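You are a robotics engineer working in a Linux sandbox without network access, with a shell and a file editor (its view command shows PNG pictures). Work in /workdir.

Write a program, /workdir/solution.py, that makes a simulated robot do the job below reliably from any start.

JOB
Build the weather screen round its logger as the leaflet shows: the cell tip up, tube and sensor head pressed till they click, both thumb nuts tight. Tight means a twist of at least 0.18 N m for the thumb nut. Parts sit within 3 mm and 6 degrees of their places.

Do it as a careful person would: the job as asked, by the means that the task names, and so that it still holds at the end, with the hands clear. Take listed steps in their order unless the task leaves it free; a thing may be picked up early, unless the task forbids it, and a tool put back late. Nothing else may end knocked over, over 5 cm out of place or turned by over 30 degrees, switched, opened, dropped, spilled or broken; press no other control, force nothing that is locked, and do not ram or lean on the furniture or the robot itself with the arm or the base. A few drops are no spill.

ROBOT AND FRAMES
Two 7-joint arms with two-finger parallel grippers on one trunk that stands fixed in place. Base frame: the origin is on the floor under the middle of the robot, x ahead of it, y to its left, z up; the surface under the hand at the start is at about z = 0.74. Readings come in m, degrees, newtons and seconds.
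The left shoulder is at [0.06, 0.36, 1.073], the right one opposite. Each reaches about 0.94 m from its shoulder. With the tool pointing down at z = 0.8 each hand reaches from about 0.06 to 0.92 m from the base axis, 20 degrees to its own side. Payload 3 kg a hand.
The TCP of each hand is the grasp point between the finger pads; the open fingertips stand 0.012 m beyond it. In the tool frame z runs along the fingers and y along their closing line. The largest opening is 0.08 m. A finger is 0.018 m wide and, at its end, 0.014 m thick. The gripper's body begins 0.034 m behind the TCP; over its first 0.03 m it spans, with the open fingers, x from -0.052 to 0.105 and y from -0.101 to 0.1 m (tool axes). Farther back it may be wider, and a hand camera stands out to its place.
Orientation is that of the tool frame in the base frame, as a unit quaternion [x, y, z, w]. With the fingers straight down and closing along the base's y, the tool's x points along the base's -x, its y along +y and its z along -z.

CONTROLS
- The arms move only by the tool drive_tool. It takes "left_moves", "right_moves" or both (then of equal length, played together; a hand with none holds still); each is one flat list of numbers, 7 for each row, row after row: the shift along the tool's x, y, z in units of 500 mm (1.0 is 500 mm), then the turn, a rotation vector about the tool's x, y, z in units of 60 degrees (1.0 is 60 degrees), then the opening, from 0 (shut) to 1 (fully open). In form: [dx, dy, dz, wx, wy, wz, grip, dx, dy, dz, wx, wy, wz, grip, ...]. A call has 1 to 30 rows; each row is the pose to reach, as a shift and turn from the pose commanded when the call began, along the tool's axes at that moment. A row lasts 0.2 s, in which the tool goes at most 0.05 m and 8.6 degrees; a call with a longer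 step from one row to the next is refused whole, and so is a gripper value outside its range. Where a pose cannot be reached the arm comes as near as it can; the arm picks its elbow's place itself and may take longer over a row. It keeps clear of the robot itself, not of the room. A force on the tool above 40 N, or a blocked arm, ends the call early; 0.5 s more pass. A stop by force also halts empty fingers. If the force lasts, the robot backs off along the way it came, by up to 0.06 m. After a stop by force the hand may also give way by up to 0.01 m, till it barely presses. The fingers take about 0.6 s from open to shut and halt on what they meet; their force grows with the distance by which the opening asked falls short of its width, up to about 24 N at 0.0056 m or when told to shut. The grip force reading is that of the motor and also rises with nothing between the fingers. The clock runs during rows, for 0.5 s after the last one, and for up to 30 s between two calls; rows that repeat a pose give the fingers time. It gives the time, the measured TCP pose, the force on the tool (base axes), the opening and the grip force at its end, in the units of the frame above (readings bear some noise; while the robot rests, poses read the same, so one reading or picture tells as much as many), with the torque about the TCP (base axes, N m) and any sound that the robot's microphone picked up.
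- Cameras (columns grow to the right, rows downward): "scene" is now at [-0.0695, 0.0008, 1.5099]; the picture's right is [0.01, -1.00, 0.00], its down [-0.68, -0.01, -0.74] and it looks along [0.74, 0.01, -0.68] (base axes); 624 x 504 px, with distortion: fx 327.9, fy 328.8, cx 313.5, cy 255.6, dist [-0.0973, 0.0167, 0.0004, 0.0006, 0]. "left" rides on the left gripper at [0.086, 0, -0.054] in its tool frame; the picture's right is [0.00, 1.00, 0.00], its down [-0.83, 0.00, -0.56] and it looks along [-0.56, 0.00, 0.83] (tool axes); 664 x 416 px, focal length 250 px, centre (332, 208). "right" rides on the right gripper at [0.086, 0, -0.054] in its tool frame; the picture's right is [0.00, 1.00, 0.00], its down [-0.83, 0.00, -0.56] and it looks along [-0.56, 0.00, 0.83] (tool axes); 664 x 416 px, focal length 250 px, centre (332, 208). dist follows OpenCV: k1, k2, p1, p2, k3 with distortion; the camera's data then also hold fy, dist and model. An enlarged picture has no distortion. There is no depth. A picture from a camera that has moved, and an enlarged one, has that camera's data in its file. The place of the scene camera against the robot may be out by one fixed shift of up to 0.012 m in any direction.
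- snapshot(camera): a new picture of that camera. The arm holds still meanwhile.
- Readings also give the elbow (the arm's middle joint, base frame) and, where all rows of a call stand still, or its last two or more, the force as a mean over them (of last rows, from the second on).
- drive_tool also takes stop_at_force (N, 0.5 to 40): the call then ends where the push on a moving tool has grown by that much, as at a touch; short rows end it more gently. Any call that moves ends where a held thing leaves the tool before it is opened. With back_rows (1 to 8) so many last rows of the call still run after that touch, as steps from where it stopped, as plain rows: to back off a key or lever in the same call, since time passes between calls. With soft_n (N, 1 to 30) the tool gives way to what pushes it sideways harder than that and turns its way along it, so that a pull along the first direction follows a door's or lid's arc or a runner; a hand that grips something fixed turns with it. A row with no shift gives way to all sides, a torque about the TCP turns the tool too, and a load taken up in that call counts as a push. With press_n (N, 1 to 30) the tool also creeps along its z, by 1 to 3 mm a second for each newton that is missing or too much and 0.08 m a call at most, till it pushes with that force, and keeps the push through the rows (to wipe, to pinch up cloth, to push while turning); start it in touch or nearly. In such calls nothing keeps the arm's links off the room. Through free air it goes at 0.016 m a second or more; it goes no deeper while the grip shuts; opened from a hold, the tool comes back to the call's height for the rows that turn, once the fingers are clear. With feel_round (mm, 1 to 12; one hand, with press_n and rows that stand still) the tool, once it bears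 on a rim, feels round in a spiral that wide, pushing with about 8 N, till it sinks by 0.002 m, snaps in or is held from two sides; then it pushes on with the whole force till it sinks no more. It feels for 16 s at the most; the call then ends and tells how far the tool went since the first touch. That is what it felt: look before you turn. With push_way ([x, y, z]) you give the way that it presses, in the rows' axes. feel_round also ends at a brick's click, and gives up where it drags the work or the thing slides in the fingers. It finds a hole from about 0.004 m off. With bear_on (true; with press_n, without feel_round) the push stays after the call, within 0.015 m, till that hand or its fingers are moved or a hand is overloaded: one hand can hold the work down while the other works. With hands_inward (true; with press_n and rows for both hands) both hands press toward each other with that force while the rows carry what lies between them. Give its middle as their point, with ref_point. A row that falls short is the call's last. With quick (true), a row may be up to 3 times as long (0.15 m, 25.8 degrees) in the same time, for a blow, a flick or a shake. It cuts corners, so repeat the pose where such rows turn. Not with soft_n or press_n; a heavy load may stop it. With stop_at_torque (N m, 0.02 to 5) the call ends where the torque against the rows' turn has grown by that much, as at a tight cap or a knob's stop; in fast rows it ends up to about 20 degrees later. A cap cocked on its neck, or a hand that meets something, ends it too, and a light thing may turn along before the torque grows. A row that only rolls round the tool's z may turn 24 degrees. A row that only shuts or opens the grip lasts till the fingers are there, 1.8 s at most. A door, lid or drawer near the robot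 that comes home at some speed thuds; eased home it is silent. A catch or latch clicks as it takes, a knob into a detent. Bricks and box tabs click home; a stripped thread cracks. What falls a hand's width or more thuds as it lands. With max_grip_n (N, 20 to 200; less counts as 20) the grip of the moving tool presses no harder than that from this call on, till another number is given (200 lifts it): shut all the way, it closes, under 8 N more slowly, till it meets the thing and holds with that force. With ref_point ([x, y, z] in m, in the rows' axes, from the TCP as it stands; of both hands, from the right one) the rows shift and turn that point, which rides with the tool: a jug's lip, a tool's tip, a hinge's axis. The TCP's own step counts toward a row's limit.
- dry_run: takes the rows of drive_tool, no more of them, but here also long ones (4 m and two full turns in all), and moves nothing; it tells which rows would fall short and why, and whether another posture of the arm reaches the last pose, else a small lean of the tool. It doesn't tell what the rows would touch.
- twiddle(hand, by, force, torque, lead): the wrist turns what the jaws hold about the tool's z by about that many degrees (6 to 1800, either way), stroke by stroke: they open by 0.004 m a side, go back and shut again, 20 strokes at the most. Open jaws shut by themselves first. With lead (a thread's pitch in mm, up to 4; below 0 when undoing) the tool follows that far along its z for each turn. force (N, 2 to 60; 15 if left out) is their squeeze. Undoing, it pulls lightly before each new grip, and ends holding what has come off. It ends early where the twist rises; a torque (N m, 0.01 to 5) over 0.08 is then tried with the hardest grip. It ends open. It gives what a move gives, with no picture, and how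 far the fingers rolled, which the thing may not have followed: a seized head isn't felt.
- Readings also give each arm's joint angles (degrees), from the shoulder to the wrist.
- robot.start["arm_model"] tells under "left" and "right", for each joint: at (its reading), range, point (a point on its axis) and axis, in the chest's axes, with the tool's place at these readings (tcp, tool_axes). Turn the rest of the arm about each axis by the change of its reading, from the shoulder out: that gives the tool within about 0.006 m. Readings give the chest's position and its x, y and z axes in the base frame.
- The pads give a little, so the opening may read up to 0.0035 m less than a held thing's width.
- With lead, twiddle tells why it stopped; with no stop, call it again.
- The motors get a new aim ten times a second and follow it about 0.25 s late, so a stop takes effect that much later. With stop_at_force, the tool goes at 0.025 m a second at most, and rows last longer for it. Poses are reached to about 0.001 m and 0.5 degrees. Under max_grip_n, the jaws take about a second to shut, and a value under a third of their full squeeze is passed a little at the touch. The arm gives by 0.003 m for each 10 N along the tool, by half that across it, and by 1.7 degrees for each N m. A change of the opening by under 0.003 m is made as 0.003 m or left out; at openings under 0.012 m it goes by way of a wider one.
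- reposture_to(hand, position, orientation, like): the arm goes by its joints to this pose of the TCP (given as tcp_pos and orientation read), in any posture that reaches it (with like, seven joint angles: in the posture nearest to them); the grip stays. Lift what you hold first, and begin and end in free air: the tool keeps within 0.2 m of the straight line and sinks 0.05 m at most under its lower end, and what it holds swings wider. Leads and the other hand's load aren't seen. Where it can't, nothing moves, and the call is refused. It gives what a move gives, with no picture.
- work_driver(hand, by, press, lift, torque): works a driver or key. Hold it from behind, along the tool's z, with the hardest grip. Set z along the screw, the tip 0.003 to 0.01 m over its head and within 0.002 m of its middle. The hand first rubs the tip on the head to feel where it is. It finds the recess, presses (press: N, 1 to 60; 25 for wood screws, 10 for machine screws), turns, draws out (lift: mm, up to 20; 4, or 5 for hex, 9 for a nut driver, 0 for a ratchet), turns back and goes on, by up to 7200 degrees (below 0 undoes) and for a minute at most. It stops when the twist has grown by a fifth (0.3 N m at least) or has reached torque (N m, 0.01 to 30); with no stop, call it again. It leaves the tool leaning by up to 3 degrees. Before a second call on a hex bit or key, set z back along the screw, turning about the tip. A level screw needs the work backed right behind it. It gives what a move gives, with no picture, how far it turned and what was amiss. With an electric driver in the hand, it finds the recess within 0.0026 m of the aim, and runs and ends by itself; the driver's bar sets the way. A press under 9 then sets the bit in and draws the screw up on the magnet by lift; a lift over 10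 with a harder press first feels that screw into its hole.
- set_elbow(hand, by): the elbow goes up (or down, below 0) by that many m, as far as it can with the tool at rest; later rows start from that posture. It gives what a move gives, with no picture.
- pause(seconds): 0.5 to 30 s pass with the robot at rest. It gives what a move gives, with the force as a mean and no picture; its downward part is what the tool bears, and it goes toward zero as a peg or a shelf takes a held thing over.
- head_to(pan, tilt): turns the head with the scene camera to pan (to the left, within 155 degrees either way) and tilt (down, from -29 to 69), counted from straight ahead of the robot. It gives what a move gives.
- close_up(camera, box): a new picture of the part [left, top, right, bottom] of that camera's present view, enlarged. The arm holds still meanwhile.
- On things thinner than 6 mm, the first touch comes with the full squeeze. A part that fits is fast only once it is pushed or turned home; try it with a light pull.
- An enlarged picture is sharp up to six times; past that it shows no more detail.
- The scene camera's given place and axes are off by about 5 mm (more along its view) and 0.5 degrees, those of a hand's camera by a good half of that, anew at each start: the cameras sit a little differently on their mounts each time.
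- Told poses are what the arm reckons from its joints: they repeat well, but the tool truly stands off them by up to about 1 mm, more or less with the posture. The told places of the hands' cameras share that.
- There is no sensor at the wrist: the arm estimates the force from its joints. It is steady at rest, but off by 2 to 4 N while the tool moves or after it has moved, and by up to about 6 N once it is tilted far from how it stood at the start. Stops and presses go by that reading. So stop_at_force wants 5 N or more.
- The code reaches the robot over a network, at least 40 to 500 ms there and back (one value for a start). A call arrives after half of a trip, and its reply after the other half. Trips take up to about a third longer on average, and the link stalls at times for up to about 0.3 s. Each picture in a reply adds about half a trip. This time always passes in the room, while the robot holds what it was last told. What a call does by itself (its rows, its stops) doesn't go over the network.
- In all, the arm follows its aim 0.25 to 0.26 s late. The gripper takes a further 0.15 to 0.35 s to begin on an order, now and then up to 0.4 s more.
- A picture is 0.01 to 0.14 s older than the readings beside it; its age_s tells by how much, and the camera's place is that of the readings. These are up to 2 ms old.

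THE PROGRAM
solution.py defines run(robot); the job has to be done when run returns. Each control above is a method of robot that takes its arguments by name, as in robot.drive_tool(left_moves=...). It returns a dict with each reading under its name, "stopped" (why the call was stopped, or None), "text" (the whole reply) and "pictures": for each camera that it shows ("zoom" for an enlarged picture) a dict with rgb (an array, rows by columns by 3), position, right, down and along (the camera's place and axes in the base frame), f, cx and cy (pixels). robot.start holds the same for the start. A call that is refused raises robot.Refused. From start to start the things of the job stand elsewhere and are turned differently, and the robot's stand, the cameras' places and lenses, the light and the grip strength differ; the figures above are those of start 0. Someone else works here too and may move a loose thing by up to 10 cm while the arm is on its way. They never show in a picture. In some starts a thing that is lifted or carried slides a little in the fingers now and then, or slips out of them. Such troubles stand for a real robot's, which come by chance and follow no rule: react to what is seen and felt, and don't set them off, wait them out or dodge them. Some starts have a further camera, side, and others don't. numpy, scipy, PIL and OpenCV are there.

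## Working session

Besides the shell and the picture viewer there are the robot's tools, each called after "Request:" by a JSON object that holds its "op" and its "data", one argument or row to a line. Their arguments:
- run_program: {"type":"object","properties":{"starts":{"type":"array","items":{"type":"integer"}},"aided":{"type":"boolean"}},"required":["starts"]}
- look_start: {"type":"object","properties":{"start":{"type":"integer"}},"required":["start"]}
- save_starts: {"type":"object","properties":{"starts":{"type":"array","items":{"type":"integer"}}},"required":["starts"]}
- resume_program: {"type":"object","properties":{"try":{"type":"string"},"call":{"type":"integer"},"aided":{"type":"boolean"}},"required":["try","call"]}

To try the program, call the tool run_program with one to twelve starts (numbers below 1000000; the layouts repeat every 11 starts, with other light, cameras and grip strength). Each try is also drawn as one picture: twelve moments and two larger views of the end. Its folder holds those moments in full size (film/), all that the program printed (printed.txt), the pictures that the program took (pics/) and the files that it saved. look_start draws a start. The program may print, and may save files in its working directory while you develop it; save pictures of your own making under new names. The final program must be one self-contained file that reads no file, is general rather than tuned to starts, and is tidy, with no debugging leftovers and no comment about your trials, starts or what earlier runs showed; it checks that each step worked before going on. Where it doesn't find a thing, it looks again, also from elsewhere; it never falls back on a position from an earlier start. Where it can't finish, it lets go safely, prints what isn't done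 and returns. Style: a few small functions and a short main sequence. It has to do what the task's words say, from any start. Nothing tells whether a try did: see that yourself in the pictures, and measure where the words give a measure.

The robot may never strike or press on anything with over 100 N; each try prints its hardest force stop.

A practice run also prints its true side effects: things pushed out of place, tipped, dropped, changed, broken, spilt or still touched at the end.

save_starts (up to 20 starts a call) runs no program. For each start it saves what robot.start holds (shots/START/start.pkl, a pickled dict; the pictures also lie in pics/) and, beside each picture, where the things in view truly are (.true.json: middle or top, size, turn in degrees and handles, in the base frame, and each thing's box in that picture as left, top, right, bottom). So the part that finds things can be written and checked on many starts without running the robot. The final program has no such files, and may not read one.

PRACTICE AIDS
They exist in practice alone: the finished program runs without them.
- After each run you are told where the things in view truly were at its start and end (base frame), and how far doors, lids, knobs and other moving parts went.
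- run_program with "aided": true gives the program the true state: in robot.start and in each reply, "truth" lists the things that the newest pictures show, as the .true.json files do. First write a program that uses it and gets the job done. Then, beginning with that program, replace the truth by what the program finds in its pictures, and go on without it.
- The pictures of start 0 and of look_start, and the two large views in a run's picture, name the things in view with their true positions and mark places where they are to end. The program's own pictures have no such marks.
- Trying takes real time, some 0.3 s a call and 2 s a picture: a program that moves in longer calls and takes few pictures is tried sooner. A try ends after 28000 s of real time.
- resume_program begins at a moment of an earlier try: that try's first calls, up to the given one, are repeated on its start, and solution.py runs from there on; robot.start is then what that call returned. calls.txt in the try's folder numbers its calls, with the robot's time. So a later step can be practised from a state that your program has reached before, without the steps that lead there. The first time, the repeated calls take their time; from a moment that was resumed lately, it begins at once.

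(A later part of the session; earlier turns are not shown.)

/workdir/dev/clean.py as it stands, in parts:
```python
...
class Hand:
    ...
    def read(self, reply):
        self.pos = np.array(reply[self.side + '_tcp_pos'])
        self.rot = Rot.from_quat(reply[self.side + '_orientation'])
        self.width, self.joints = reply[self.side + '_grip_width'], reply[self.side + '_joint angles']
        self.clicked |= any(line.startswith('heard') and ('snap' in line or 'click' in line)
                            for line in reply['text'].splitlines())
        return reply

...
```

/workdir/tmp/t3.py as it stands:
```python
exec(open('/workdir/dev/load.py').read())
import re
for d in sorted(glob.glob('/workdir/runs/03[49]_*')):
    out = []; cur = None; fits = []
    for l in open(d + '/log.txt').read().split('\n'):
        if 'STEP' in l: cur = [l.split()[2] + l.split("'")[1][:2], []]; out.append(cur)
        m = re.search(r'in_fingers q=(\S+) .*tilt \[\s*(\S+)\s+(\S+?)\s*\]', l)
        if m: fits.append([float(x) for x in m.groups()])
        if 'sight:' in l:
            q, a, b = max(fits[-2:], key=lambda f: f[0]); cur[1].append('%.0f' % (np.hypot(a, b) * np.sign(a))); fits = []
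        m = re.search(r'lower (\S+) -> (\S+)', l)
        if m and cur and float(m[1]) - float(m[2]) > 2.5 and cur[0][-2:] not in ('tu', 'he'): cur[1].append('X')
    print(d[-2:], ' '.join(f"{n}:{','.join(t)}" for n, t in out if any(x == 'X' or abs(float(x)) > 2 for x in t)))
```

View /workdir/runs/043_start79/film.png

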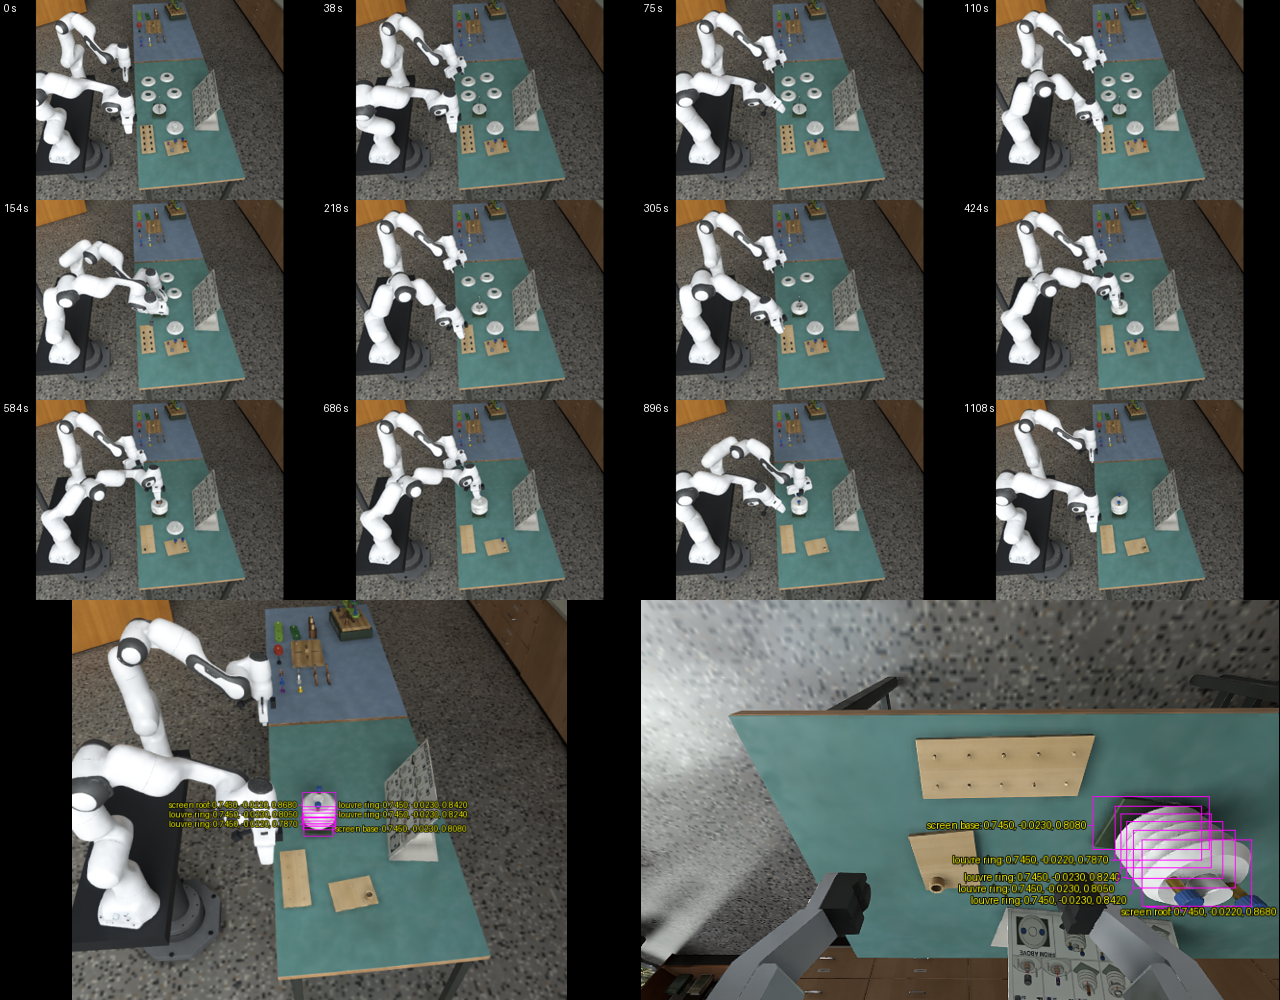

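Request:
{"op": "run_program", "data": {
  "starts": [81,82,83,84,85,86,87,88,89,90,91,92]
}}

```text
start 81: the program ran to its end; ended at 1060 s after 517 calls; force stops 0; side effects: none; picture: runs/044_start81/film.png
truly, at the start (base frame, m): screen base middle [0.744, -0.013, 0.808], turned -79.0 degrees; louvre ring middle [0.648, 0.179, 0.752], turned -88.0 degrees; louvre ring middle [0.669, 0.364, 0.752], turned -122.0 degrees; louvre ring middle [0.835, 0.158, 0.752], turned -89.0 degrees; louvre ring middle [0.878, 0.33, 0.752], turned -103.0 degrees; screen roof middle [0.846, -0.205, 0.759], turned -105.0 degrees; spacer middle [0.625, -0.188, 0.757], turned -85.0 degrees; spacer middle [0.629, -0.238, 0.757], turned -85.0 degrees; spacer middle [0.634, -0.288, 0.757], turned -85.0 degrees; spacer middle [0.638, -0.338, 0.757], turned -85.0 degrees; spacer middle [0.643, -0.387, 0.757], turned -85.0 degrees; spacer middle [0.675, -0.184, 0.757], turned -85.0 degrees; spacer middle [0.679, -0.234, 0.757], turned -85.0 degrees; spacer middle [0.684, -0.283, 0.757], turned -85.0 degrees; spacer middle [0.688, -0.333, 0.757], turned -85.0 degrees; spacer middle [0.693, -0.383, 0.757], turned -85.0 degrees
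truly, at the end (base frame, m): screen base middle [0.744, -0.013, 0.808], turned -79.0 degrees; louvre ring middle [0.744, -0.013, 0.805], turned -79.0 degrees; louvre ring middle [0.744, -0.013, 0.842], turned -79.0 degrees; louvre ring middle [0.745, -0.013, 0.787], turned -78.0 degrees; louvre ring middle [0.744, -0.012, 0.824], turned -79.0 degrees; screen roof middle [0.744, -0.012, 0.868], turned -78.0 degrees; spacer middle [0.752, -0.054, 0.779], turned -72.0 degrees; spacer middle [0.753, -0.055, 0.797], turned -75.0 degrees; spacer middle [0.736, 0.03, 0.779], turned -70.0 degrees; spacer middle [0.736, 0.03, 0.797], turned -75.0 degrees; logger tube middle [0.744, -0.013, 0.818], turned -64.0 degrees; thumb nut middle [0.736, 0.03, 0.882], turned -130.0 degrees; thumb nut middle [0.753, -0.055, 0.882], turned -101.0 degrees; spacer board middle [0.659, -0.286, 0.747], turned -85.0 degrees; logger board middle [0.846, -0.383, 0.753], turned -76.0 degrees
The weather screen is built.
cpu 43 []

start 82: the program ran to its end; ended at 1153 s after 496 calls; force stops 0; side effects: none; picture: runs/044_start82/film.png
truly, at the start (base frame, m): screen base middle [0.746, -0.009, 0.808], turned -89.0 degrees; louvre ring middle [0.658, 0.167, 0.752], turned -76.0 degrees; louvre ring middle [0.673, 0.339, 0.752], turned -93.0 degrees; louvre ring middle [0.84, 0.164, 0.752], turned -75.0 degrees; louvre ring middle [0.869, 0.375, 0.752], turned -79.0 degrees; screen roof middle [0.791, -0.255, 0.759], turned -90.0 degrees; spacer middle [0.617, -0.209, 0.757], turned -91.0 degrees; spacer middle [0.616, -0.259, 0.757], turned -91.0 degrees; spacer middle [0.615, -0.309, 0.757], turned -91.0 degrees; spacer middle [0.614, -0.359, 0.757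], turned -91.0 degrees; spacer middle [0.613, -0.409, 0.757], turned -91.0 degrees; spacer middle [0.667, -0.21, 0.757], turned -91.0 degrees; spacer middle [0.666, -0.26, 0.757], turned -91.0 degrees; spacer middle [0.665, -0.31, 0.757], turned -91.0 degrees; spacer middle [0.664, -0.36, 0.757], turned -91.0 degrees; spacer middle [0.663, -0.41, 0.757], turned -91.0 degrees
truly, at the end (base frame, m): screen base middle [0.745, -0.008, 0.808], turned -89.0 degrees; louvre ring middle [0.745, -0.008, 0.787], turned -90.0 degrees; louvre ring middle [0.746, -0.008, 0.824], turned -90.0 degrees; louvre ring middle [0.745, -0.008, 0.805], turned -90.0 degrees; louvre ring middle [0.746, -0.008, 0.842], turned -89.0 degrees; screen roof middle [0.746, -0.008, 0.868], turned -90.0 degrees; spacer middle [0.746, -0.051, 0.779], turned -90.0 degrees; spacer middle [0.746, -0.051, 0.797], turned -91.0 degrees; spacer middle [0.746, -0.051, 0.816], turned -90.0 degrees; spacer middle [0.746, -0.051, 0.834], turned -91.0 degrees; spacer middle [0.745, 0.035, 0.779], turned -90.0 degrees; spacer middle [0.744, 0.035, 0.797], turned -90.0 degrees; spacer middle [0.745, 0.034, 0.816], turned -91.0 degrees; spacer middle [0.745, 0.034, 0.834], turned -92.0 degrees; spacer middle [0.745, 0.035, 0.853], turned -90.0 degrees; logger cell middle [0.746, -0.008, 0.863], turned -87.0 degrees
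The weather screen is built.
cpu 35 []

start 83: the program ran to its end; ended at 1042 s after 485 calls; force stops 0; side effects: none; picture: runs/044_start83/film.png
truly, at the start (base frame, m): screen base middle [0.788, -0.019, 0.808], turned -79.0 degrees; louvre ring middle [0.667, 0.161, 0.752], turned -80.0 degrees; louvre ring middle [0.666, 0.337, 0.752], turned -98.0 degrees; louvre ring middle [0.845, 0.17, 0.752], turned -70.0 degrees; louvre ring middle [0.826, 0.366, 0.752], turned -83.0 degrees; screen roof middle [0.809, -0.203, 0.759], turned -77.0 degrees; spacer middle [0.607, -0.129, 0.757], turned -88.0 degrees; spacer middle [0.609, -0.179, 0.757], turned -88.0 degrees; spacer middle [0.611, -0.229, 0.757], turned -88.0 degrees; spacer middle [0.613, -0.279, 0.757], turned -88.0 degrees; spacer middle [0.615, -0.329, 0.757], turned -88.0 degrees; spacer middle [0.657, -0.127, 0.757], turned -88.0 degrees; spacer middle [0.659, -0.177, 0.757], turned -88.0 degrees; spacer middle [0.661, -0.227, 0.757], turned -88.0 degrees; spacer middle [0.663, -0.277, 0.757], turned -88.0 degrees; spacer middle [0.665, -0.327, 0.757], turned -88.0 degrees
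truly, at the end (base frame, m): screen base middle [0.788, -0.019, 0.808], turned -79.0 degrees; louvre ring middle [0.788, -0.018, 0.805], turned -79.0 degrees; louvre ring middle [0.788, -0.019, 0.824], turned -78.0 degrees; louvre ring middle [0.788, -0.019, 0.787], turned -78.0 degrees; louvre ring middle [0.788, -0.019, 0.842], turned -78.0 degrees; screen roof middle [0.788, -0.018, 0.868], turned -79.0 degrees; spacer middle [0.779, 0.023, 0.797], turned -77.0 degrees; spacer middle [0.796, -0.061, 0.797], turned -75.0 degrees; spacer middle [0.796, -0.061, 0.816], turned -82.0 degrees; spacer middle [0.796, -0.061, 0.834], turned -77.0 degrees; spacer middle [0.796, -0.061, 0.853], turned -77.0 degrees; spacer middle [0.779, 0.023, 0.779], turned -80.0 degrees; spacer middle [0.797, -0.061, 0.779], turned -76.0 degrees; spacer middle [0.779, 0.023, 0.816], turned -76.0 degrees; spacer middle [0.779, 0.023, 0.834], turned -77.0 degrees; spacer middle [0.779, 0.023, 0.853], turned -78.0 degrees
The weather screen is built.
cpu 37 []

start 84: the program ran to its end; ended at 1224 s after 523 calls; force stops 0; side effects: none; picture: runs/044_start84/film.png
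truly, at the start (base frame, m): screen base middle [0.746, -0.009, 0.808], turned -84.0 degrees; louvre ring middle [0.675, 0.17, 0.752], turned -82.0 degrees; louvre ring middle [0.688, 0.368, 0.752], turned -90.0 degrees; louvre ring middle [0.845, 0.17, 0.752], turned -70.0 degrees; louvre ring middle [0.851, 0.389, 0.752], turned -76.0 degrees; screen roof middle [0.859, -0.219, 0.759], turned -81.0 degrees; spacer middle [0.656, -0.149, 0.757], turned -97.0 degrees; spacer middle [0.651, -0.199, 0.757], turned -97.0 degrees; spacer middle [0.645, -0.249, 0.757], turned -97.0 degrees; spacer middle [0.639, -0.298, 0.757], turned -97.0 degrees; spacer middle [0.634, -0.348, 0.757], turned -97.0 degrees; spacer middle [0.706, -0.155, 0.757], turned -97.0 degrees; spacer middle [0.7, -0.205, 0.757], turned -97.0 degrees; spacer middle [0.695, -0.254, 0.757], turned -97.0 degrees; spacer middle [0.689, -0.304, 0.757], turned -97.0 degrees; spacer middle [0.683, -0.354, 0.757], turned -97.0 degrees
truly, at the end (base frame, m): screen base middle [0.746, -0.009, 0.808], turned -83.0 degrees; louvre ring middle [0.746, -0.009, 0.787], turned -84.0 degrees; louvre ring middle [0.745, -0.009, 0.824], turned -83.0 degrees; louvre ring middle [0.746, -0.01, 0.805], turned -83.0 degrees; louvre ring middle [0.745, -0.01, 0.842], turned -83.0 degrees; screen roof middle [0.746, -0.009, 0.868], turned -84.0 degrees; spacer middle [0.75, -0.052, 0.779], turned -100.0 degrees; spacer middle [0.75, -0.051, 0.797], turned -83.0 degrees; spacer middle [0.751, -0.052, 0.816], turned -87.0 degrees; spacer middle [0.751, -0.052, 0.834], turned -84.0 degrees; spacer middle [0.741, 0.033, 0.779], turned -61.0 degrees; spacer middle [0.741, 0.034, 0.797], turned -87.0 degrees; spacer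 middle [0.741, 0.034, 0.816], turned -85.0 degrees; spacer middle [0.741, 0.033, 0.834], turned -82.0 degrees; logger cell middle [0.746, -0.009, 0.863], turned -95.0 degrees; logger tube middle [0.746, -0.009, 0.818], turned -94.0 degrees
The weather screen is built.
cpu 46 ['SETBACK the ring slipped out of the fingers call 220']

start 85: the program ran to its end; ended at 1155 s after 494 calls; force stops 0; side effects: none; picture: runs/044_start85/film.png
truly, at the start (base frame, m): screen base middle [0.743, -0.029, 0.808], turned -89.0 degrees; louvre ring middle [0.645, 0.143, 0.752], turned -78.0 degrees; louvre ring middle [0.689, 0.346, 0.752], turned -91.0 degrees; louvre ring middle [0.84, 0.16, 0.752], turned -90.0 degrees; louvre ring middle [0.912, 0.319, 0.752], turned -80.0 degrees; screen roof middle [0.818, -0.226, 0.759], turned -60.0 degrees; spacer middle [0.627, -0.169, 0.757], turned -91.0 degrees; spacer middle [0.626, -0.219, 0.757], turned -91.0 degrees; spacer middle [0.626, -0.269, 0.757], turned -91.0 degrees; spacer middle [0.625, -0.319, 0.757], turned -91.0 degrees; spacer middle [0.625, -0.369, 0.757], turned -91.0 degrees; spacer middle [0.677, -0.17, 0.757], turned -91.0 degrees; spacer middle [0.676, -0.22, 0.757], turned -91.0 degrees; spacer middle [0.676, -0.27, 0.757], turned -91.0 degrees; spacer middle [0.675, -0.32, 0.757], turned -91.0 degrees; spacer middle [0.675, -0.37, 0.757], turned -91.0 degrees
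truly, at the end (base frame, m): screen base middle [0.743, -0.029, 0.808], turned -89.0 degrees; louvre ring middle [0.743, -0.029, 0.787], turned -89.0 degrees; louvre ring middle [0.744, -0.029, 0.824], turned -89.0 degrees; louvre ring middle [0.743, -0.029, 0.805], turned -88.0 degrees; louvre ring middle [0.743, -0.029, 0.842], turned -89.0 degrees; screen roof middle [0.743, -0.028, 0.868], turned -89.0 degrees; spacer middle [0.743, -0.072, 0.779], turned -90.0 degrees; spacer middle [0.744, -0.072, 0.797], turned -88.0 degrees; spacer middle [0.744, -0.072, 0.816], turned -90.0 degrees; spacer middle [0.744, -0.072, 0.834], turned -89.0 degrees; spacer middle [0.744, -0.072, 0.853], turned -90.0 degrees; spacer middle [0.742, 0.014, 0.779], turned -90.0 degrees; spacer middle [0.743, 0.014, 0.797], turned -89.0 degrees; spacer middle [0.743, 0.013, 0.816], turned -90.0 degrees; spacer middle [0.742, 0.013, 0.834], turned -93.0 degrees; spacer middle [0.743, 0.014, 0.853], turned -90.0 degrees
The weather screen is built.
cpu 35 []

start 86: the program ran to its end; ended at 1156 s after 545 calls; force stops 0; side effects: none; picture: runs/044_start86/film.png
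truly, at the start (base frame, m): screen base middle [0.754, -0.026, 0.808], turned -102.0 degrees; louvre ring middle [0.671, 0.173, 0.752], turned -92.0 degrees; louvre ring middle [0.656, 0.35, 0.752], turned -105.0 degrees; louvre ring middle [0.839, 0.171, 0.752], turned -69.0 degrees; louvre ring middle [0.85, 0.378, 0.752], turned -101.0 degrees; screen roof middle [0.913, -0.172, 0.759], turned -89.0 degrees; spacer middle [0.646, -0.2, 0.757], turned -100.0 degrees; spacer middle [0.638, -0.25, 0.757], turned -100.0 degrees; spacer middle [0.63, -0.299, 0.757], turned -100.0 degrees; spacer middle [0.621, -0.348, 0.757], turned -100.0 degrees; spacer middle [0.613, -0.398, 0.757], turned -100.0 degrees; spacer middle [0.695, -0.209, 0.757], turned -100.0 degrees; spacer middle [0.687, -0.258, 0.757], turned -100.0 degrees; spacer middle [0.679, -0.307, 0.757], turned -100.0 degrees; spacer middle [0.671, -0.357, 0.757], turned -100.0 degrees; spacer middle [0.662, -0.406, 0.757], turned -100.0 degrees
truly, at the end (base frame, m): screen base middle [0.754, -0.026, 0.808], turned -102.0 degrees; louvre ring middle [0.754, -0.025, 0.805], turned -101.0 degrees; louvre ring middle [0.754, -0.025, 0.824], turned -102.0 degrees; louvre ring middle [0.754, -0.025, 0.787], turned -102.0 degrees; louvre ring middle [0.754, -0.026, 0.842], turned -102.0 degrees; screen roof middle [0.754, -0.025, 0.868], turned -102.0 degrees; spacer middle [0.745, -0.068, 0.779], turned -110.0 degrees; spacer middle [0.745, -0.068, 0.797], turned -111.0 degrees; spacer middle [0.762, 0.016, 0.779], turned -110.0 degrees; spacer middle [0.762, 0.016, 0.797], turned -110.0 degrees; logger tube middle [0.754, -0.026, 0.818], turned -89.0 degrees; thumb nut middle [0.762, 0.016, 0.882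], turned -109.0 degrees; thumb nut middle [0.745, -0.068, 0.882], turned -116.0 degrees; spacer board middle [0.654, -0.303, 0.747], turned -100.0 degrees; logger board middle [0.833, -0.425, 0.753], turned -77.0 degrees
The weather screen is built.
cpu 56 ['SETBACK the ring slipped out of the fingers call 212', 'SETBACK the ring slipped out of the fingers call 298']

start 87: the program ran to its end; ended at 1042 s after 499 calls; force stops 0; side effects: none; picture: runs/044_start87/film.png
truly, at the start (base frame, m): screen base middle [0.742, -0.019, 0.808], turned -92.0 degrees; louvre ring middle [0.647, 0.152, 0.752], turned -85.0 degrees; louvre ring middle [0.668, 0.37, 0.752], turned -120.0 degrees; louvre ring middle [0.828, 0.156, 0.752], turned -74.0 degrees; louvre ring middle [0.855, 0.376, 0.752], turned -91.0 degrees; screen roof middle [0.88, -0.247, 0.759], turned -100.0 degrees; spacer middle [0.658, -0.186, 0.757], turned -98.0 degrees; spacer middle [0.651, -0.235, 0.757], turned -98.0 degrees; spacer middle [0.644, -0.285, 0.757], turned -98.0 degrees; spacer middle [0.637, -0.334, 0.757], turned -98.0 degrees; spacer middle [0.63, -0.384, 0.757], turned -98.0 degrees; spacer middle [0.707, -0.193, 0.757], turned -98.0 degrees; spacer middle [0.7, -0.242, 0.757], turned -98.0 degrees; spacer middle [0.693, -0.292, 0.757], turned -98.0 degrees; spacer middle [0.686, -0.341, 0.757], turned -98.0 degrees; spacer middle [0.679, -0.391, 0.757], turned -98.0 degrees
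truly, at the end (base frame, m): screen base middle [0.742, -0.019, 0.808], turned -92.0 degrees; louvre ring middle [0.743, -0.019, 0.805], turned -91.0 degrees; louvre ring middle [0.743, -0.018, 0.824], turned -92.0 degrees; louvre ring middle [0.742, -0.019, 0.787], turned -91.0 degrees; louvre ring middle [0.743, -0.018, 0.842], turned -92.0 degrees; screen roof middle [0.742, -0.018, 0.868], turned -93.0 degrees; spacer middle [0.741, -0.061, 0.779], turned -100.0 degrees; spacer middle [0.741, -0.062, 0.797], turned -100.0 degrees; spacer middle [0.74, -0.061, 0.816], turned -99.0 degrees; spacer middle [0.741, -0.062, 0.834], turned -114.0 degrees; spacer middle [0.743, 0.024, 0.779], turned -88.0 degrees; spacer middle [0.743, 0.025, 0.797], turned -96.0 degrees; spacer middle [0.743, 0.024, 0.816], turned -96.0 degrees; spacer middle [0.743, 0.024, 0.834], turned -98.0 degrees; logger cell middle [0.742, -0.019, 0.863], turned -91.0 degrees; logger tube middle [0.742, -0.019, 0.818], turned -92.0 degrees
The weather screen is built.
cpu 36 []

start 88: the program ran to its end; ended at 1183 s after 491 calls; force stops 0; side effects: none; picture: runs/044_start88/film.png
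truly, at the start (base frame, m): screen base middle [0.764, -0.023, 0.808], turned -74.0 degrees; louvre ring middle [0.648, 0.175, 0.752], turned -85.0 degrees; louvre ring middle [0.671, 0.38, 0.752], turned -109.0 degrees; louvre ring middle [0.82, 0.162, 0.752], turned -72.0 degrees; louvre ring middle [0.86, 0.353, 0.752], turned -105.0 degrees; screen roof middle [0.806, -0.226, 0.759], turned -79.0 degrees; spacer middle [0.603, -0.176, 0.757], turned -87.0 degrees; spacer middle [0.606, -0.226, 0.757], turned -87.0 degrees; spacer middle [0.609, -0.276, 0.757], turned -87.0 degrees; spacer middle [0.612, -0.326, 0.757], turned -87.0 degrees; spacer middle [0.615, -0.376, 0.757], turned -87.0 degrees; spacer middle [0.653, -0.173, 0.757], turned -87.0 degrees; spacer middle [0.656, -0.223, 0.757], turned -87.0 degrees; spacer middle [0.659, -0.273, 0.757], turned -87.0 degrees; spacer middle [0.662, -0.323, 0.757], turned -87.0 degrees; spacer middle [0.665, -0.373, 0.757], turned -87.0 degrees
truly, at the end (base frame, m): screen base middle [0.764, -0.023, 0.808], turned -74.0 degrees; louvre ring middle [0.764, -0.023, 0.805], turned -74.0 degrees; louvre ring middle [0.764, -0.023, 0.842], turned -75.0 degrees; louvre ring middle [0.764, -0.023, 0.787], turned -75.0 degrees; louvre ring middle [0.764, -0.023, 0.824], turned -74.0 degrees; screen roof middle [0.763, -0.022, 0.868], turned -74.0 degrees; spacer middle [0.775, -0.064, 0.779], turned -71.0 degrees; spacer middle [0.776, -0.064, 0.797], turned -72.0 degrees; spacer middle [0.752, 0.019, 0.779], turned -72.0 degrees; spacer middle [0.753, 0.019, 0.797], turned -71.0 degrees; logger tube middle [0.764, -0.023, 0.818], turned -71.0 degrees; thumb nut middle [0.752, 0.019, 0.882], turned -130.0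 degrees; thumb nut middle [0.775, -0.064, 0.882], turned -110.0 degrees; spacer board middle [0.634, -0.274, 0.747], turned -87.0 degrees; logger board middle [0.824, -0.386, 0.753], turned -85.0 degrees
The weather screen is built.
cpu 35 []

start 89: the program ran to its end; ended at 1081 s after 498 calls; force stops 0; side effects: none; picture: runs/044_start89/film.png
truly, at the start (base frame, m): screen base middle [0.779, -0.007, 0.808], turned -94.0 degrees; louvre ring middle [0.675, 0.17, 0.752], turned -82.0 degrees; louvre ring middle [0.659, 0.363, 0.752], turned -94.0 degrees; louvre ring middle [0.866, 0.173, 0.752], turned -73.0 degrees; louvre ring middle [0.826, 0.351, 0.752], turned -78.0 degrees; screen roof middle [0.807, -0.199, 0.759], turned -79.0 degrees; spacer middle [0.633, -0.134, 0.757], turned -94.0 degrees; spacer middle [0.63, -0.184, 0.757], turned -94.0 degrees; spacer middle [0.626, -0.234, 0.757], turned -94.0 degrees; spacer middle [0.622, -0.284, 0.757], turned -94.0 degrees; spacer middle [0.618, -0.334, 0.757], turned -94.0 degrees; spacer middle [0.683, -0.138, 0.757], turned -94.0 degrees; spacer middle [0.679, -0.188, 0.757], turned -94.0 degrees; spacer middle [0.676, -0.238, 0.757], turned -94.0 degrees; spacer middle [0.672, -0.288, 0.757], turned -94.0 degrees; spacer middle [0.668, -0.337, 0.757], turned -94.0 degrees
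truly, at the end (base frame, m): screen base middle [0.778, -0.007, 0.808], turned -94.0 degrees; louvre ring middle [0.778, -0.006, 0.805], turned -94.0 degrees; louvre ring middle [0.778, -0.007, 0.842], turned -95.0 degrees; louvre ring middle [0.779, -0.006, 0.787], turned -94.0 degrees; louvre ring middle [0.778, -0.007, 0.824], turned -94.0 degrees; screen roof middle [0.779, -0.006, 0.868], turned -94.0 degrees; spacer middle [0.775, -0.05, 0.779], turned -99.0 degrees; spacer middle [0.775, -0.049, 0.797], turned -97.0 degrees; spacer middle [0.775, -0.05, 0.816], turned -98.0 degrees; spacer middle [0.775, -0.049, 0.834], turned -97.0 degrees; spacer middle [0.775, -0.049, 0.853], turned -107.0 degrees; spacer middle [0.781, 0.036, 0.779], turned -70.0 degrees; spacer middle [0.781, 0.036, 0.797], turned -97.0 degrees; spacer middle [0.781, 0.036, 0.816], turned -98.0 degrees; spacer middle [0.781, 0.036, 0.834], turned -98.0 degrees; spacer middle [0.781, 0.036, 0.853], turned -98.0 degrees
The weather screen is built.
cpu 37 []

start 90: the program ran to its end; ended at 1181 s after 488 calls; force stops 0; side effects: none; picture: runs/044_start90/film.png
truly, at the start (base frame, m): screen base middle [0.745, -0.024, 0.808], turned -98.0 degrees; louvre ring middle [0.665, 0.161, 0.752], turned -89.0 degrees; louvre ring middle [0.677, 0.346, 0.752], turned -97.0 degrees; louvre ring middle [0.896, 0.171, 0.752], turned -69.0 degrees; louvre ring middle [0.854, 0.384, 0.752], turned -101.0 degrees; screen roof middle [0.85, -0.205, 0.759], turned -106.0 degrees; spacer middle [0.603, -0.189, 0.757], turned -89.0 degrees; spacer middle [0.604, -0.239, 0.757], turned -89.0 degrees; spacer middle [0.605, -0.289, 0.757], turned -89.0 degrees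; spacer middle [0.606, -0.339, 0.757], turned -89.0 degrees; spacer middle [0.607, -0.389, 0.757], turned -89.0 degrees; spacer middle [0.653, -0.188, 0.757], turned -89.0 degrees; spacer middle [0.654, -0.238, 0.757], turned -89.0 degrees; spacer middle [0.655, -0.288, 0.757], turned -89.0 degrees; spacer middle [0.656, -0.338, 0.757], turned -89.0 degrees; spacer middle [0.657, -0.388, 0.757], turned -89.0 degrees
truly, at the end (base frame, m): screen base middle [0.745, -0.023, 0.808], turned -99.0 degrees; louvre ring middle [0.745, -0.024, 0.787], turned -98.0 degrees; louvre ring middle [0.745, -0.024, 0.824], turned -98.0 degrees; louvre ring middle [0.746, -0.023, 0.805], turned -98.0 degrees; louvre ring middle [0.745, -0.024, 0.842], turned -99.0 degrees; screen roof middle [0.746, -0.023, 0.868], turned -99.0 degrees; spacer middle [0.739, -0.066, 0.779], turned -99.0 degrees; spacer middle [0.751, 0.02, 0.779], turned -95.0 degrees; spacer middle [0.752, 0.019, 0.797], turned -97.0 degrees; logger cell middle [0.745, -0.023, 0.863], turned -91.0 degrees; logger tube middle [0.745, -0.023, 0.818], turned -92.0 degrees; thumb nut middle [0.751, 0.019, 0.882], turned -132.0 degrees; thumb nut middle [0.739, -0.066, 0.882], turned -131.0 degrees; spacer board middle [0.63, -0.289, 0.747], turned -89.0 degrees; logger board middle [0.837, -0.379, 0.753], turned -83.0 degrees
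The weather screen is built.
cpu 34 []

start 91: the program ran to its end; ended at 1091 s after 486 calls; force stops 0; side effects: none; picture: runs/044_start91/film.png
truly, at the start (base frame, m): screen base middle [0.77, -0.018, 0.808], turned -96.0 degrees; louvre ring middle [0.649, 0.16, 0.752], turned -82.0 degrees; louvre ring middle [0.669, 0.332, 0.752], turned -102.0 degrees; louvre ring middle [0.839, 0.166, 0.752], turned -78.0 degrees; louvre ring middle [0.856, 0.367, 0.752], turned -94.0 degrees; screen roof middle [0.848, -0.204, 0.759], turned -90.0 degrees; spacer middle [0.643, -0.163, 0.757], turned -100.0 degrees; spacer middle [0.634, -0.212, 0.757], turned -100.0 degrees; spacer middle [0.625, -0.262, 0.757], turned -100.0 degrees; spacer middle [0.616, -0.311, 0.757], turned -100.0 degrees; spacer middle [0.607, -0.36, 0.757], turned -100.0 degrees; spacer middle [0.693, -0.172, 0.757], turned -100.0 degrees; spacer middle [0.684, -0.221, 0.757], turned -100.0 degrees; spacer middle [0.675, -0.271, 0.757], turned -100.0 degrees; spacer middle [0.666, -0.32, 0.757], turned -100.0 degrees; spacer middle [0.657, -0.369, 0.757], turned -100.0 degrees
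truly, at the end (base frame, m): screen base middle [0.769, -0.018, 0.808], turned -97.0 degrees; louvre ring middle [0.77, -0.017, 0.805], turned -96.0 degrees; louvre ring middle [0.769, -0.018, 0.824], turned -97.0 degrees; louvre ring middle [0.769, -0.018, 0.787], turned -96.0 degrees; louvre ring middle [0.769, -0.017, 0.842], turned -97.0 degrees; screen roof middle [0.77, -0.017, 0.868], turned -97.0 degrees; spacer middle [0.765, -0.061, 0.779], turned -106.0 degrees; spacer middle [0.765, -0.06, 0.797], turned -78.0 degrees; spacer middle [0.765, -0.06, 0.816], turned -106.0 degrees; spacer middle [0.765, -0.06, 0.834], turned -83.0 degrees; spacer middle [0.765, -0.06, 0.853], turned -106.0 degrees; spacer middle [0.774, 0.025, 0.779], turned -115.0 degrees; spacer middle [0.774, 0.025, 0.797], turned -107.0 degrees; spacer middle [0.774, 0.025, 0.816], turned -76.0 degrees; spacer middle [0.774, 0.025, 0.834], turned -106.0 degrees; spacer middle [0.775, 0.025, 0.853], turned -106.0 degrees
The weather screen is built.
cpu 35 []

start 92: the program ran to its end; ended at 1236 s after 519 calls; force stops 0; side effects: none; picture: runs/044_start92/film.png
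truly, at the start (base frame, m): screen base middle [0.744, -0.012, 0.808], turned -79.0 degrees; louvre ring middle [0.647, 0.179, 0.752], turned -88.0 degrees; louvre ring middle [0.668, 0.364, 0.752], turned -122.0 degrees; louvre ring middle [0.835, 0.158, 0.752], turned -89.0 degrees; louvre ring middle [0.877, 0.33, 0.752], turned -103.0 degrees; screen roof middle [0.846, -0.205, 0.759], turned -105.0 degrees; spacer middle [0.625, -0.188, 0.757], turned -85.0 degrees; spacer middle [0.629, -0.238, 0.757], turned -85.0 degrees; spacer middle [0.634, -0.288, 0.757], turned -85.0 degrees; spacer middle [0.639, -0.337, 0.757], turned -85.0 degrees; spacer middle [0.643, -0.387, 0.757], turned -85.0 degrees; spacer middle [0.675, -0.183, 0.757], turned -85.0 degrees; spacer middle [0.679, -0.233, 0.757], turned -85.0 degrees; spacer middle [0.684, -0.283, 0.757], turned -85.0 degrees; spacer middle [0.688, -0.333, 0.757], turned -85.0 degrees; spacer middle [0.693, -0.383, 0.757], turned -85.0 degrees
truly, at the end (base frame, m): screen base middle [0.743, -0.012, 0.808], turned -79.0 degrees; louvre ring middle [0.743, -0.012, 0.805], turned -78.0 degrees; louvre ring middle [0.743, -0.012, 0.842], turned -79.0 degrees; louvre ring middle [0.743, -0.012, 0.787], turned -78.0 degrees; louvre ring middle [0.743, -0.012, 0.824], turned -79.0 degrees; screen roof middle [0.743, -0.011, 0.868], turned -79.0 degrees; spacer middle [0.752, -0.055, 0.779], turned -75.0 degrees; spacer middle [0.751, -0.055, 0.797], turned -74.0 degrees; spacer middle [0.735, 0.03, 0.779], turned -74.0 degrees; spacer middle [0.735, 0.03, 0.797], turned -72.0 degrees; spacer middle [0.735, 0.03, 0.816], turned -76.0 degrees; logger cell middle [0.744, -0.012, 0.863], turned -70.0 degrees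; logger tube middle [0.743, -0.012, 0.818], turned -65.0 degrees; sensor head middle [0.743, -0.012, 0.869], turned -72.0 degrees; thumb nut middle [0.735, 0.03, 0.882], turned -123.0 degrees; thumb nut middle [0.752, -0.054, 0.882], turned -102.0 degrees
The weather screen is built.
cpu 46 ['SETBACK the ring slipped out of the fingers call 213']
```

```bash
cd /workdir && sed -i 's/03\[49\]_/04[34]_/' tmp/t3.py && python tmp/t3.py; cat > tmp/chk.py <<'EOF'
import glob, re, sys, numpy as np
for d in sorted(glob.glob(f'/workdir/runs/{sys.argv[1]}_*')):
    L = open(d + '/log.txt').read()
    hs = [float(x) for x in re.findall(r'  height (\S+)', L)]
    F = [np.linalg.norm(eval(x)) for x in re.findall(r' F (\[.*?\])', L)]
    print(d[-3:], 'snaps', L.count('heard: snap'), 'other', [h for h in re.findall(r"heard: ([^']*)", L) if h != 'snap'], 'torque', L.count('rose to the torque'), 'rolled', [int(float(x)) for x in re.findall(r"rolled: ([\d.]+)", L) if x != '480.0'], L.count('rolled'), 'heights %.1f..%.1f' % (min(hs), max(h for h in hs if h < 99)), 'F %.0f' % max(F), 'presses', L.count('  press'))
EOF
python tmp/chk.py '04[34]'; grep -B4 -A3 SETBACK runs/044_start86/log.txt | cut -c1-170
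```

```text
79 2ri:-1,X,-1 17ro:-1,0,0,X,0
80 13ce:3
81 11ri:-0,X,2
82 17ro:-1,X,0
83 
84 2ri:-3,0
85 4sp:-1,X,1,X
86 13ce:3 17ro:0,X,0
87 13ce:3,-0
88 
89 5ri:-1,X,-1
90 
91 
92 13ce:3
t79 snaps 2 other [] torque 2 rolled [254, 242] 10 heights -0.8..0.5 F 30 presses 2
t80 snaps 2 other [] torque 2 rolled [254, 242] 10 heights -1.7..0.7 F 30 presses 2
t81 snaps 2 other [] torque 2 rolled [290, 242] 10 heights -1.4..0.6 F 30 presses 1
t82 snaps 2 other [] torque 2 rolled [265, 242] 10 heights -0.9..0.9 F 30 presses 2
t83 snaps 2 other [] torque 2 rolled [255, 232] 10 heights -0.9..0.8 F 28 presses 2
t84 snaps 2 other [] torque 2 rolled [264, 250] 10 heights -0.7..0.6 F 30 presses 2
t85 snaps 2 other [] torque 2 rolled [255, 242] 10 heights -1.0..0.4 F 29 presses 3
t86 snaps 2 other ['thud'] torque 2 rolled [261, 241] 10 heights -0.5..0.9 F 29 presses 2
t87 snaps 2 other [] torque 2 rolled [265, 242] 10 heights -0.9..0.6 F 30 presses 1
t88 snaps 2 other [] torque 2 rolled [255, 256] 10 heights -0.7..0.5 F 29 presses 2
t89 snaps 2 other [] torque 2 rolled [279, 241] 10 heights -0.6..0.5 F 31 presses 2
t90 snaps 2 other [] torque 2 rolled [292, 242] 10 heights -0.5..0.4 F 30 presses 2
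t91 snaps 2 other [] torque 2 rolled [255, 242] 10 heights -0.7..0.6 F 30 presses 2
t92 snaps 2 other [] torque 2 rolled [265, 242] 10 heights -0.8..0.7 F 29 presses 2
 301.3  plan ring [656.9 350.6 739.5] tilt [0. 0.] yaw 75.0 ('left', '(24,10)', '(27,10)')
 312.5   fit114 v[47] standing q=0.78 ring [655.7 349.9 740.8] tilt [0. 0.] yaw 75.0
 315.6   lower 14.9 -> 15.4
 322.1    #212 left [708.8 147.5 924.7] w 0.0 F [0.5, 0.8, -0.6] ['heard: thud', 'stopped in row 5 (left hand): the held thing left the tool; the commanded pose is now th
 322.1 SETBACK the ring slipped out of the fingers call 212
 332.1   fit115 v[48, 49] locate q=0.63 base [754.3 -25.2 740.4] tilt [0. 0.] yaw -101.8
 332.1   fit116 v[48] align q=0.66 base [754.4 -25.1 740.5] tilt [0. 0.] yaw -101.8
 332.1   fit117 v[49] align q=0.65 base [754.1 -25.4 740.4] tilt [0. 0.] yaw -101.8
--
 446.2  plan ring [850.4 378.1 739.6] tilt [0. 0.] yaw 78.8 ('left', '(24,15)', '(23,15)')
 457.4   fit163 v[68] standing q=0.79 ring [849.2 377.2 740.5] tilt [0. 0.] yaw 78.8
 460.5   lower 14.6 -> 14.5
 463.4    #297 left [848.8 377.9 798.8] w 46.2 F [-0.8, 1.3, -1.8] ['stopped in row 4 (left hand): the held thing left the tool; the commanded pose is now the measured on
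 465.0 SETBACK the ring slipped out of the fingers call 298
 475.0   fit164 v[69, 70] locate q=0.61 base [754.7 -24.9 740.4] tilt [0. 0.] yaw -101.9
 475.0   fit165 v[69] align q=0.74 base [754.7 -24.8 740.3] tilt [0. 0.] yaw -101.9
 475.0   fit166 v[70] align q=0.56 base [754.9 -24.9 740.5] tilt [0. 0.] yaw -101.9
```

```bash
cd /workdir && grep -B2 -h -E "height -1\.[0-9]" runs/04[34]_*/log.txt | cut -c1-150; for s in 043_start79:2 044_start85:4 044_start81:11 044_start86:17; do r=${s%:*}; n=${s#*:}; echo "== $s"; awk "/STEP $n /{p=1} /STEP $((n+1)) /{p=0} p" runs/$r/log.txt | grep -E "sight|lower|press|#|plan|height " | cut -c1-170; done
```

```text
 409.5   fit152 v[58] align q=0.46 base [770.7 -17.  740.4] tilt [0. 0.] yaw -96.1
 409.5   fit153 v[58] height_of q=0.75 spacer [764.7 -61.  824.7] tilt [-0.1 -0. ] yaw -96.1
 409.5   height -1.7
--
1053.3   fit386 v[131] align q=0.41 base [745.7 -13.1 740.7] tilt [0. 0.] yaw -75.5
1053.3   fit387 v[131] height_of q=0.90 nut [756.3 -54.7 861.8] tilt [-0.  -0.1] yaw -75.5
1053.3   height -1.4
--
 108.2   fit17 v[18] align q=0.62 base [742.9 -28.9 740.3] tilt [0. 0.] yaw -89.2
 108.2   fit18 v[18] height_of q=0.96 spacer [742.   14.  769.9] tilt [-0.1  0. ] yaw -89.2
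 108.2   height -1.0
== 043_start79:2
 132.8  plan ring [666.9 162.7 739.6] tilt [0. 0.] yaw -88.7 ('left', '(40,15)', '(31,15)')
 147.6   lower 14.9 -> 14.3
 155.4   sight: shift [1.  0.  0.2] in base [ -0.5   1.1 148.9] dyaw 1.7 w 56.8
 160.8   lower 8.7 -> 8.6
 163.0    #108 left [746.3 -22.7 875.7] w 56.6 F [-1.0, -1.5, -0.7] ["stopped in row 8 (left hand): the force on the tool changed by as much as was asked; the commanded p
 163.0   lower 33.9 -> 12.0
 165.4   sight: shift [-0.3  0.  -0.4] in base [  0.    0.2 148.3] dyaw 0.2 w 56.6
 169.8   lower 9.3 -> 9.6
 173.0   lower 33.5 -> 33.5
 175.4   height 0.1
== 044_start85:4
 209.6  plan spacer [ 627.  -218.5  749.2] tilt [0. 0.] yaw 0.0 ('right', '(-0,15)', '(1,15)')
 221.6   lower 17.0 -> 17.7
 230.0   sight: shift [0.3 0.  0.1] in base [ 42.7   0.3 148.9] dyaw -89.6 w 12.4
 234.7   lower 9.6 -> 9.6
 236.9    #138 right [743.3 -71.4 877.9] w 12.4 F [-1.0, -0.1, -0.6] ["stopped in row 7 (right hand): the force on the tool changed by as much as was asked; the commanded
 236.9   lower 35.0 -> 10.8
 239.6   sight: shift [-0.5  0.1 -0.2] in base [ 42.5  -0.7 148. ] dyaw -89.6 w 12.4
 244.1   lower 8.8 -> 9.2
 246.4    #145 right [743.2 -71.4 877.4] w 12.4 F [-0.5, 0.5, -2.5] ["stopped in row 8 (right hand): the force on the tool changed by as much as was asked; the commanded 
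 246.4   lower 34.6 -> 11.1
 252.6    #146 right [742.8 -72.5 840.6] w 12.4 F [0.1, 1.1, 1.6] ['stopped in row 13 (right hand): it sank and bears again, or is held from two sides; the commanded pose
 252.6   press 10 {'feel_round': 3} [ -0.4  -1.1 -36.8]
 255.6   height 0.3
== 044_start81:11
 396.4  plan ring [670.  363.4 739.9] tilt [0. 0.] yaw 57.8 ('left', '(-0,10)', '(44,10)')
 409.4   lower 15.0 -> 15.1
 417.9   sight: shift [-0.2 -0.8  0.6] in base [  0.8  -0.2 149.8] dyaw -0.6 w 55.4
 422.2   lower 8.9 -> 9.4
 424.1    #286 left [743.5 -12.8 874.5] w 55.8 F [-3.0, 1.3, 2.4] ["stopped in row 7 (left hand): the force on the tool changed by as much as was asked; the commanded pos
 424.1   lower 28.9 -> 12.0
 426.4   sight: shift [-0.8 -0.1 -0.3] in base [ -0.5  -0.4 147.8] dyaw 1.7 w 55.4
 431.1   lower 9.1 -> 10.0
 433.8   lower 28.5 -> 26.9
 435.9   height -0.9
== 044_start86:17
 673.4  plan roof [ 913.4 -170.9  739.9] tilt [0. 0.] yaw -89.6 ('right', '(24,35)', '(12,35)')
 684.3   lower 18.5 -> 18.7
 692.4   sight: shift [0.9 1.  0.6] in base [ -1.4   0.4 148.8] dyaw -2.3 w 37.7
 696.9   lower 8.6 -> 4.9
 700.4   sight: shift [ 0.  -0.  -0.2] in base [  0.2  -0.1 148.3] dyaw 1.2 w 37.7
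 706.2   lower 9.0 -> 8.8
 707.7   lower 11.3 -> 11.0
 710.4   height -0.5
```

```bash
cd /workdir && for d in runs/034_* runs/039_* runs/04[34]_*; do n=$(grep -c " survey" $d/log.txt); [ $n -gt 4 ] && echo "$d $n: $(grep -E 'standing q=0\.[0-4]|SETBACK' $d/log.txt | sed -E 's/ +/ /g; s/tilt.*//' | cut -c1-70 | head -4 | tr '\n' ';')"; done
```

```text
runs/034_start57 121:  5.1 fit0 v[0] standing q=0.48 base [744.9 -21.6 748.1] ; 5.1 fit2 v[0] standing q=0.12 base [668.7 147.2 734.3] ; 5.1 fit3 v[0] standing q=0.18 base [668.7 147.9 732.8] ; 5.1 fit4 v[0] standing q=0.10 base [834.9 145.1 735.7] ;
runs/034_start61 10:  4.5 fit0 v[0] standing q=0.43 base [794.6 -21.4 734. ] ; 4.5 fit2 v[0] standing q=0.14 base [672.2 134.2 739.7] ; 4.5 fit3 v[0] standing q=0.18 base [672.5 134.7 739. ] ; 4.5 fit4 v[0] standing q=0.20 base [830.9 142.8 736. ] ;
runs/034_start62 8:  5.0 fit0 v[0] standing q=0.46 base [743.4 -8.8 741.6] ; 5.0 fit2 v[0] standing q=0.13 base [673.2 149.5 736.4] ; 5.0 fit3 v[0] standing q=0.19 base [674.1 151.2 735.1] ; 5.0 fit4 v[0] standing q=0.20 base [828.2 149.3 734.5] ;
runs/034_start63 8:  4.8 fit0 v[0] standing q=0.45 base [743.2 -28.8 737.1] ; 4.8 fit2 v[0] standing q=0.14 base [647.9 121.2 740.4] ; 4.8 fit3 v[0] standing q=0.16 base [646.4 118.2 746. ] ; 4.8 fit4 v[0] standing q=0.26 base [817.2 138.7 738.1] ;
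runs/034_start66 16:  5.3 fit0 v[0] standing q=0.49 base [764.4 -21.5 735.9] ; 5.3 fit2 v[0] standing q=0.16 base [649.2 150.2 739.9] ; 5.3 fit3 v[0] standing q=0.21 base [646.6 146.5 745.1] ; 5.3 fit4 v[0] standing q=0.21 base [801.4 137.3 738.7] ;
runs/039_start69 8:  5.0 fit0 v[0] standing q=0.48 base [774. -15.8 736.2] ; 5.0 fit2 v[0] standing q=0.15 base [655.3 139.3 738.2] ; 5.0 fit3 v[0] standing q=0.14 base [655.7 140.1 737.8] ; 5.0 fit4 v[0] standing q=0.23 base [830. 144.3 735.5] ;
runs/039_start70 5:  4.7 fit0 v[0] standing q=0.43 base [747.2 -13.8 740.9] ; 4.7 fit2 v[0] standing q=0.19 base [816.5 139.6 737.8] ; 4.7 fit3 v[0] standing q=0.21 base [816.9 142. 735.5] ; 4.7 fit4 v[0] standing q=0.15 base [652.8 153.8 740.2] ;
runs/039_start71 8:  5.2 fit0 v[0] standing q=0.45 base [746.2 -9.9 738. ] ; 5.2 fit2 v[0] standing q=0.13 base [660.1 142. 739.3] ; 5.2 fit3 v[0] standing q=0.15 base [660.1 141.8 740.3] ; 5.2 fit4 v[0] standing q=0.16 base [824.7 137.7 736.9] ;
runs/039_start76 8:  5.0 fit0 v[0] standing q=0.44 base [743.4 -14.7 736.8] ; 5.0 fit2 v[0] standing q=0.15 base [649.2 131.4 742.1] ; 5.0 fit3 v[0] standing q=0.21 base [647.4 127.9 747.9] ; 5.0 fit4 v[0] standing q=0.22 base [808.5 135.5 741.1] ;
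runs/044_start84 8:  5.1 fit0 v[0] standing q=0.36 base [749.5 -6.1 737.7] ; 5.1 fit2 v[0] standing q=0.12 base [678.7 149.4 737.8] ; 5.1 fit3 v[0] standing q=0.13 base [679.8 151.2 736. ] ; 5.1 fit4 v[0] standing q=0.24 base [835.6 149.6 735.2] ;
runs/044_start86 12:  4.5 fit0 v[0] standing q=0.35 base [756.2 -29.8 736.8] ; 4.5 fit2 v[0] standing q=0.14 base [671. 142.1 740.2] ; 4.5 fit3 v[0] standing q=0.18 base [669.3 139.8 744. ] ; 4.5 fit4 v[0] standing q=0.23 base [819.9 140.4 738.3] ;
runs/044_start92 8:  4.9 fit0 v[0] standing q=0.41 base [744.6 -11.6 736.1] ; 4.9 fit2 v[0] standing q=0.23 base [817.4 132.2 737.8] ; 4.9 fit3 v[0] standing q=0.17 base [818.4 133.3 737.1] ; 4.9 fit4 v[0] standing q=0.17 base [650.7 155.5 737.5] ;
```

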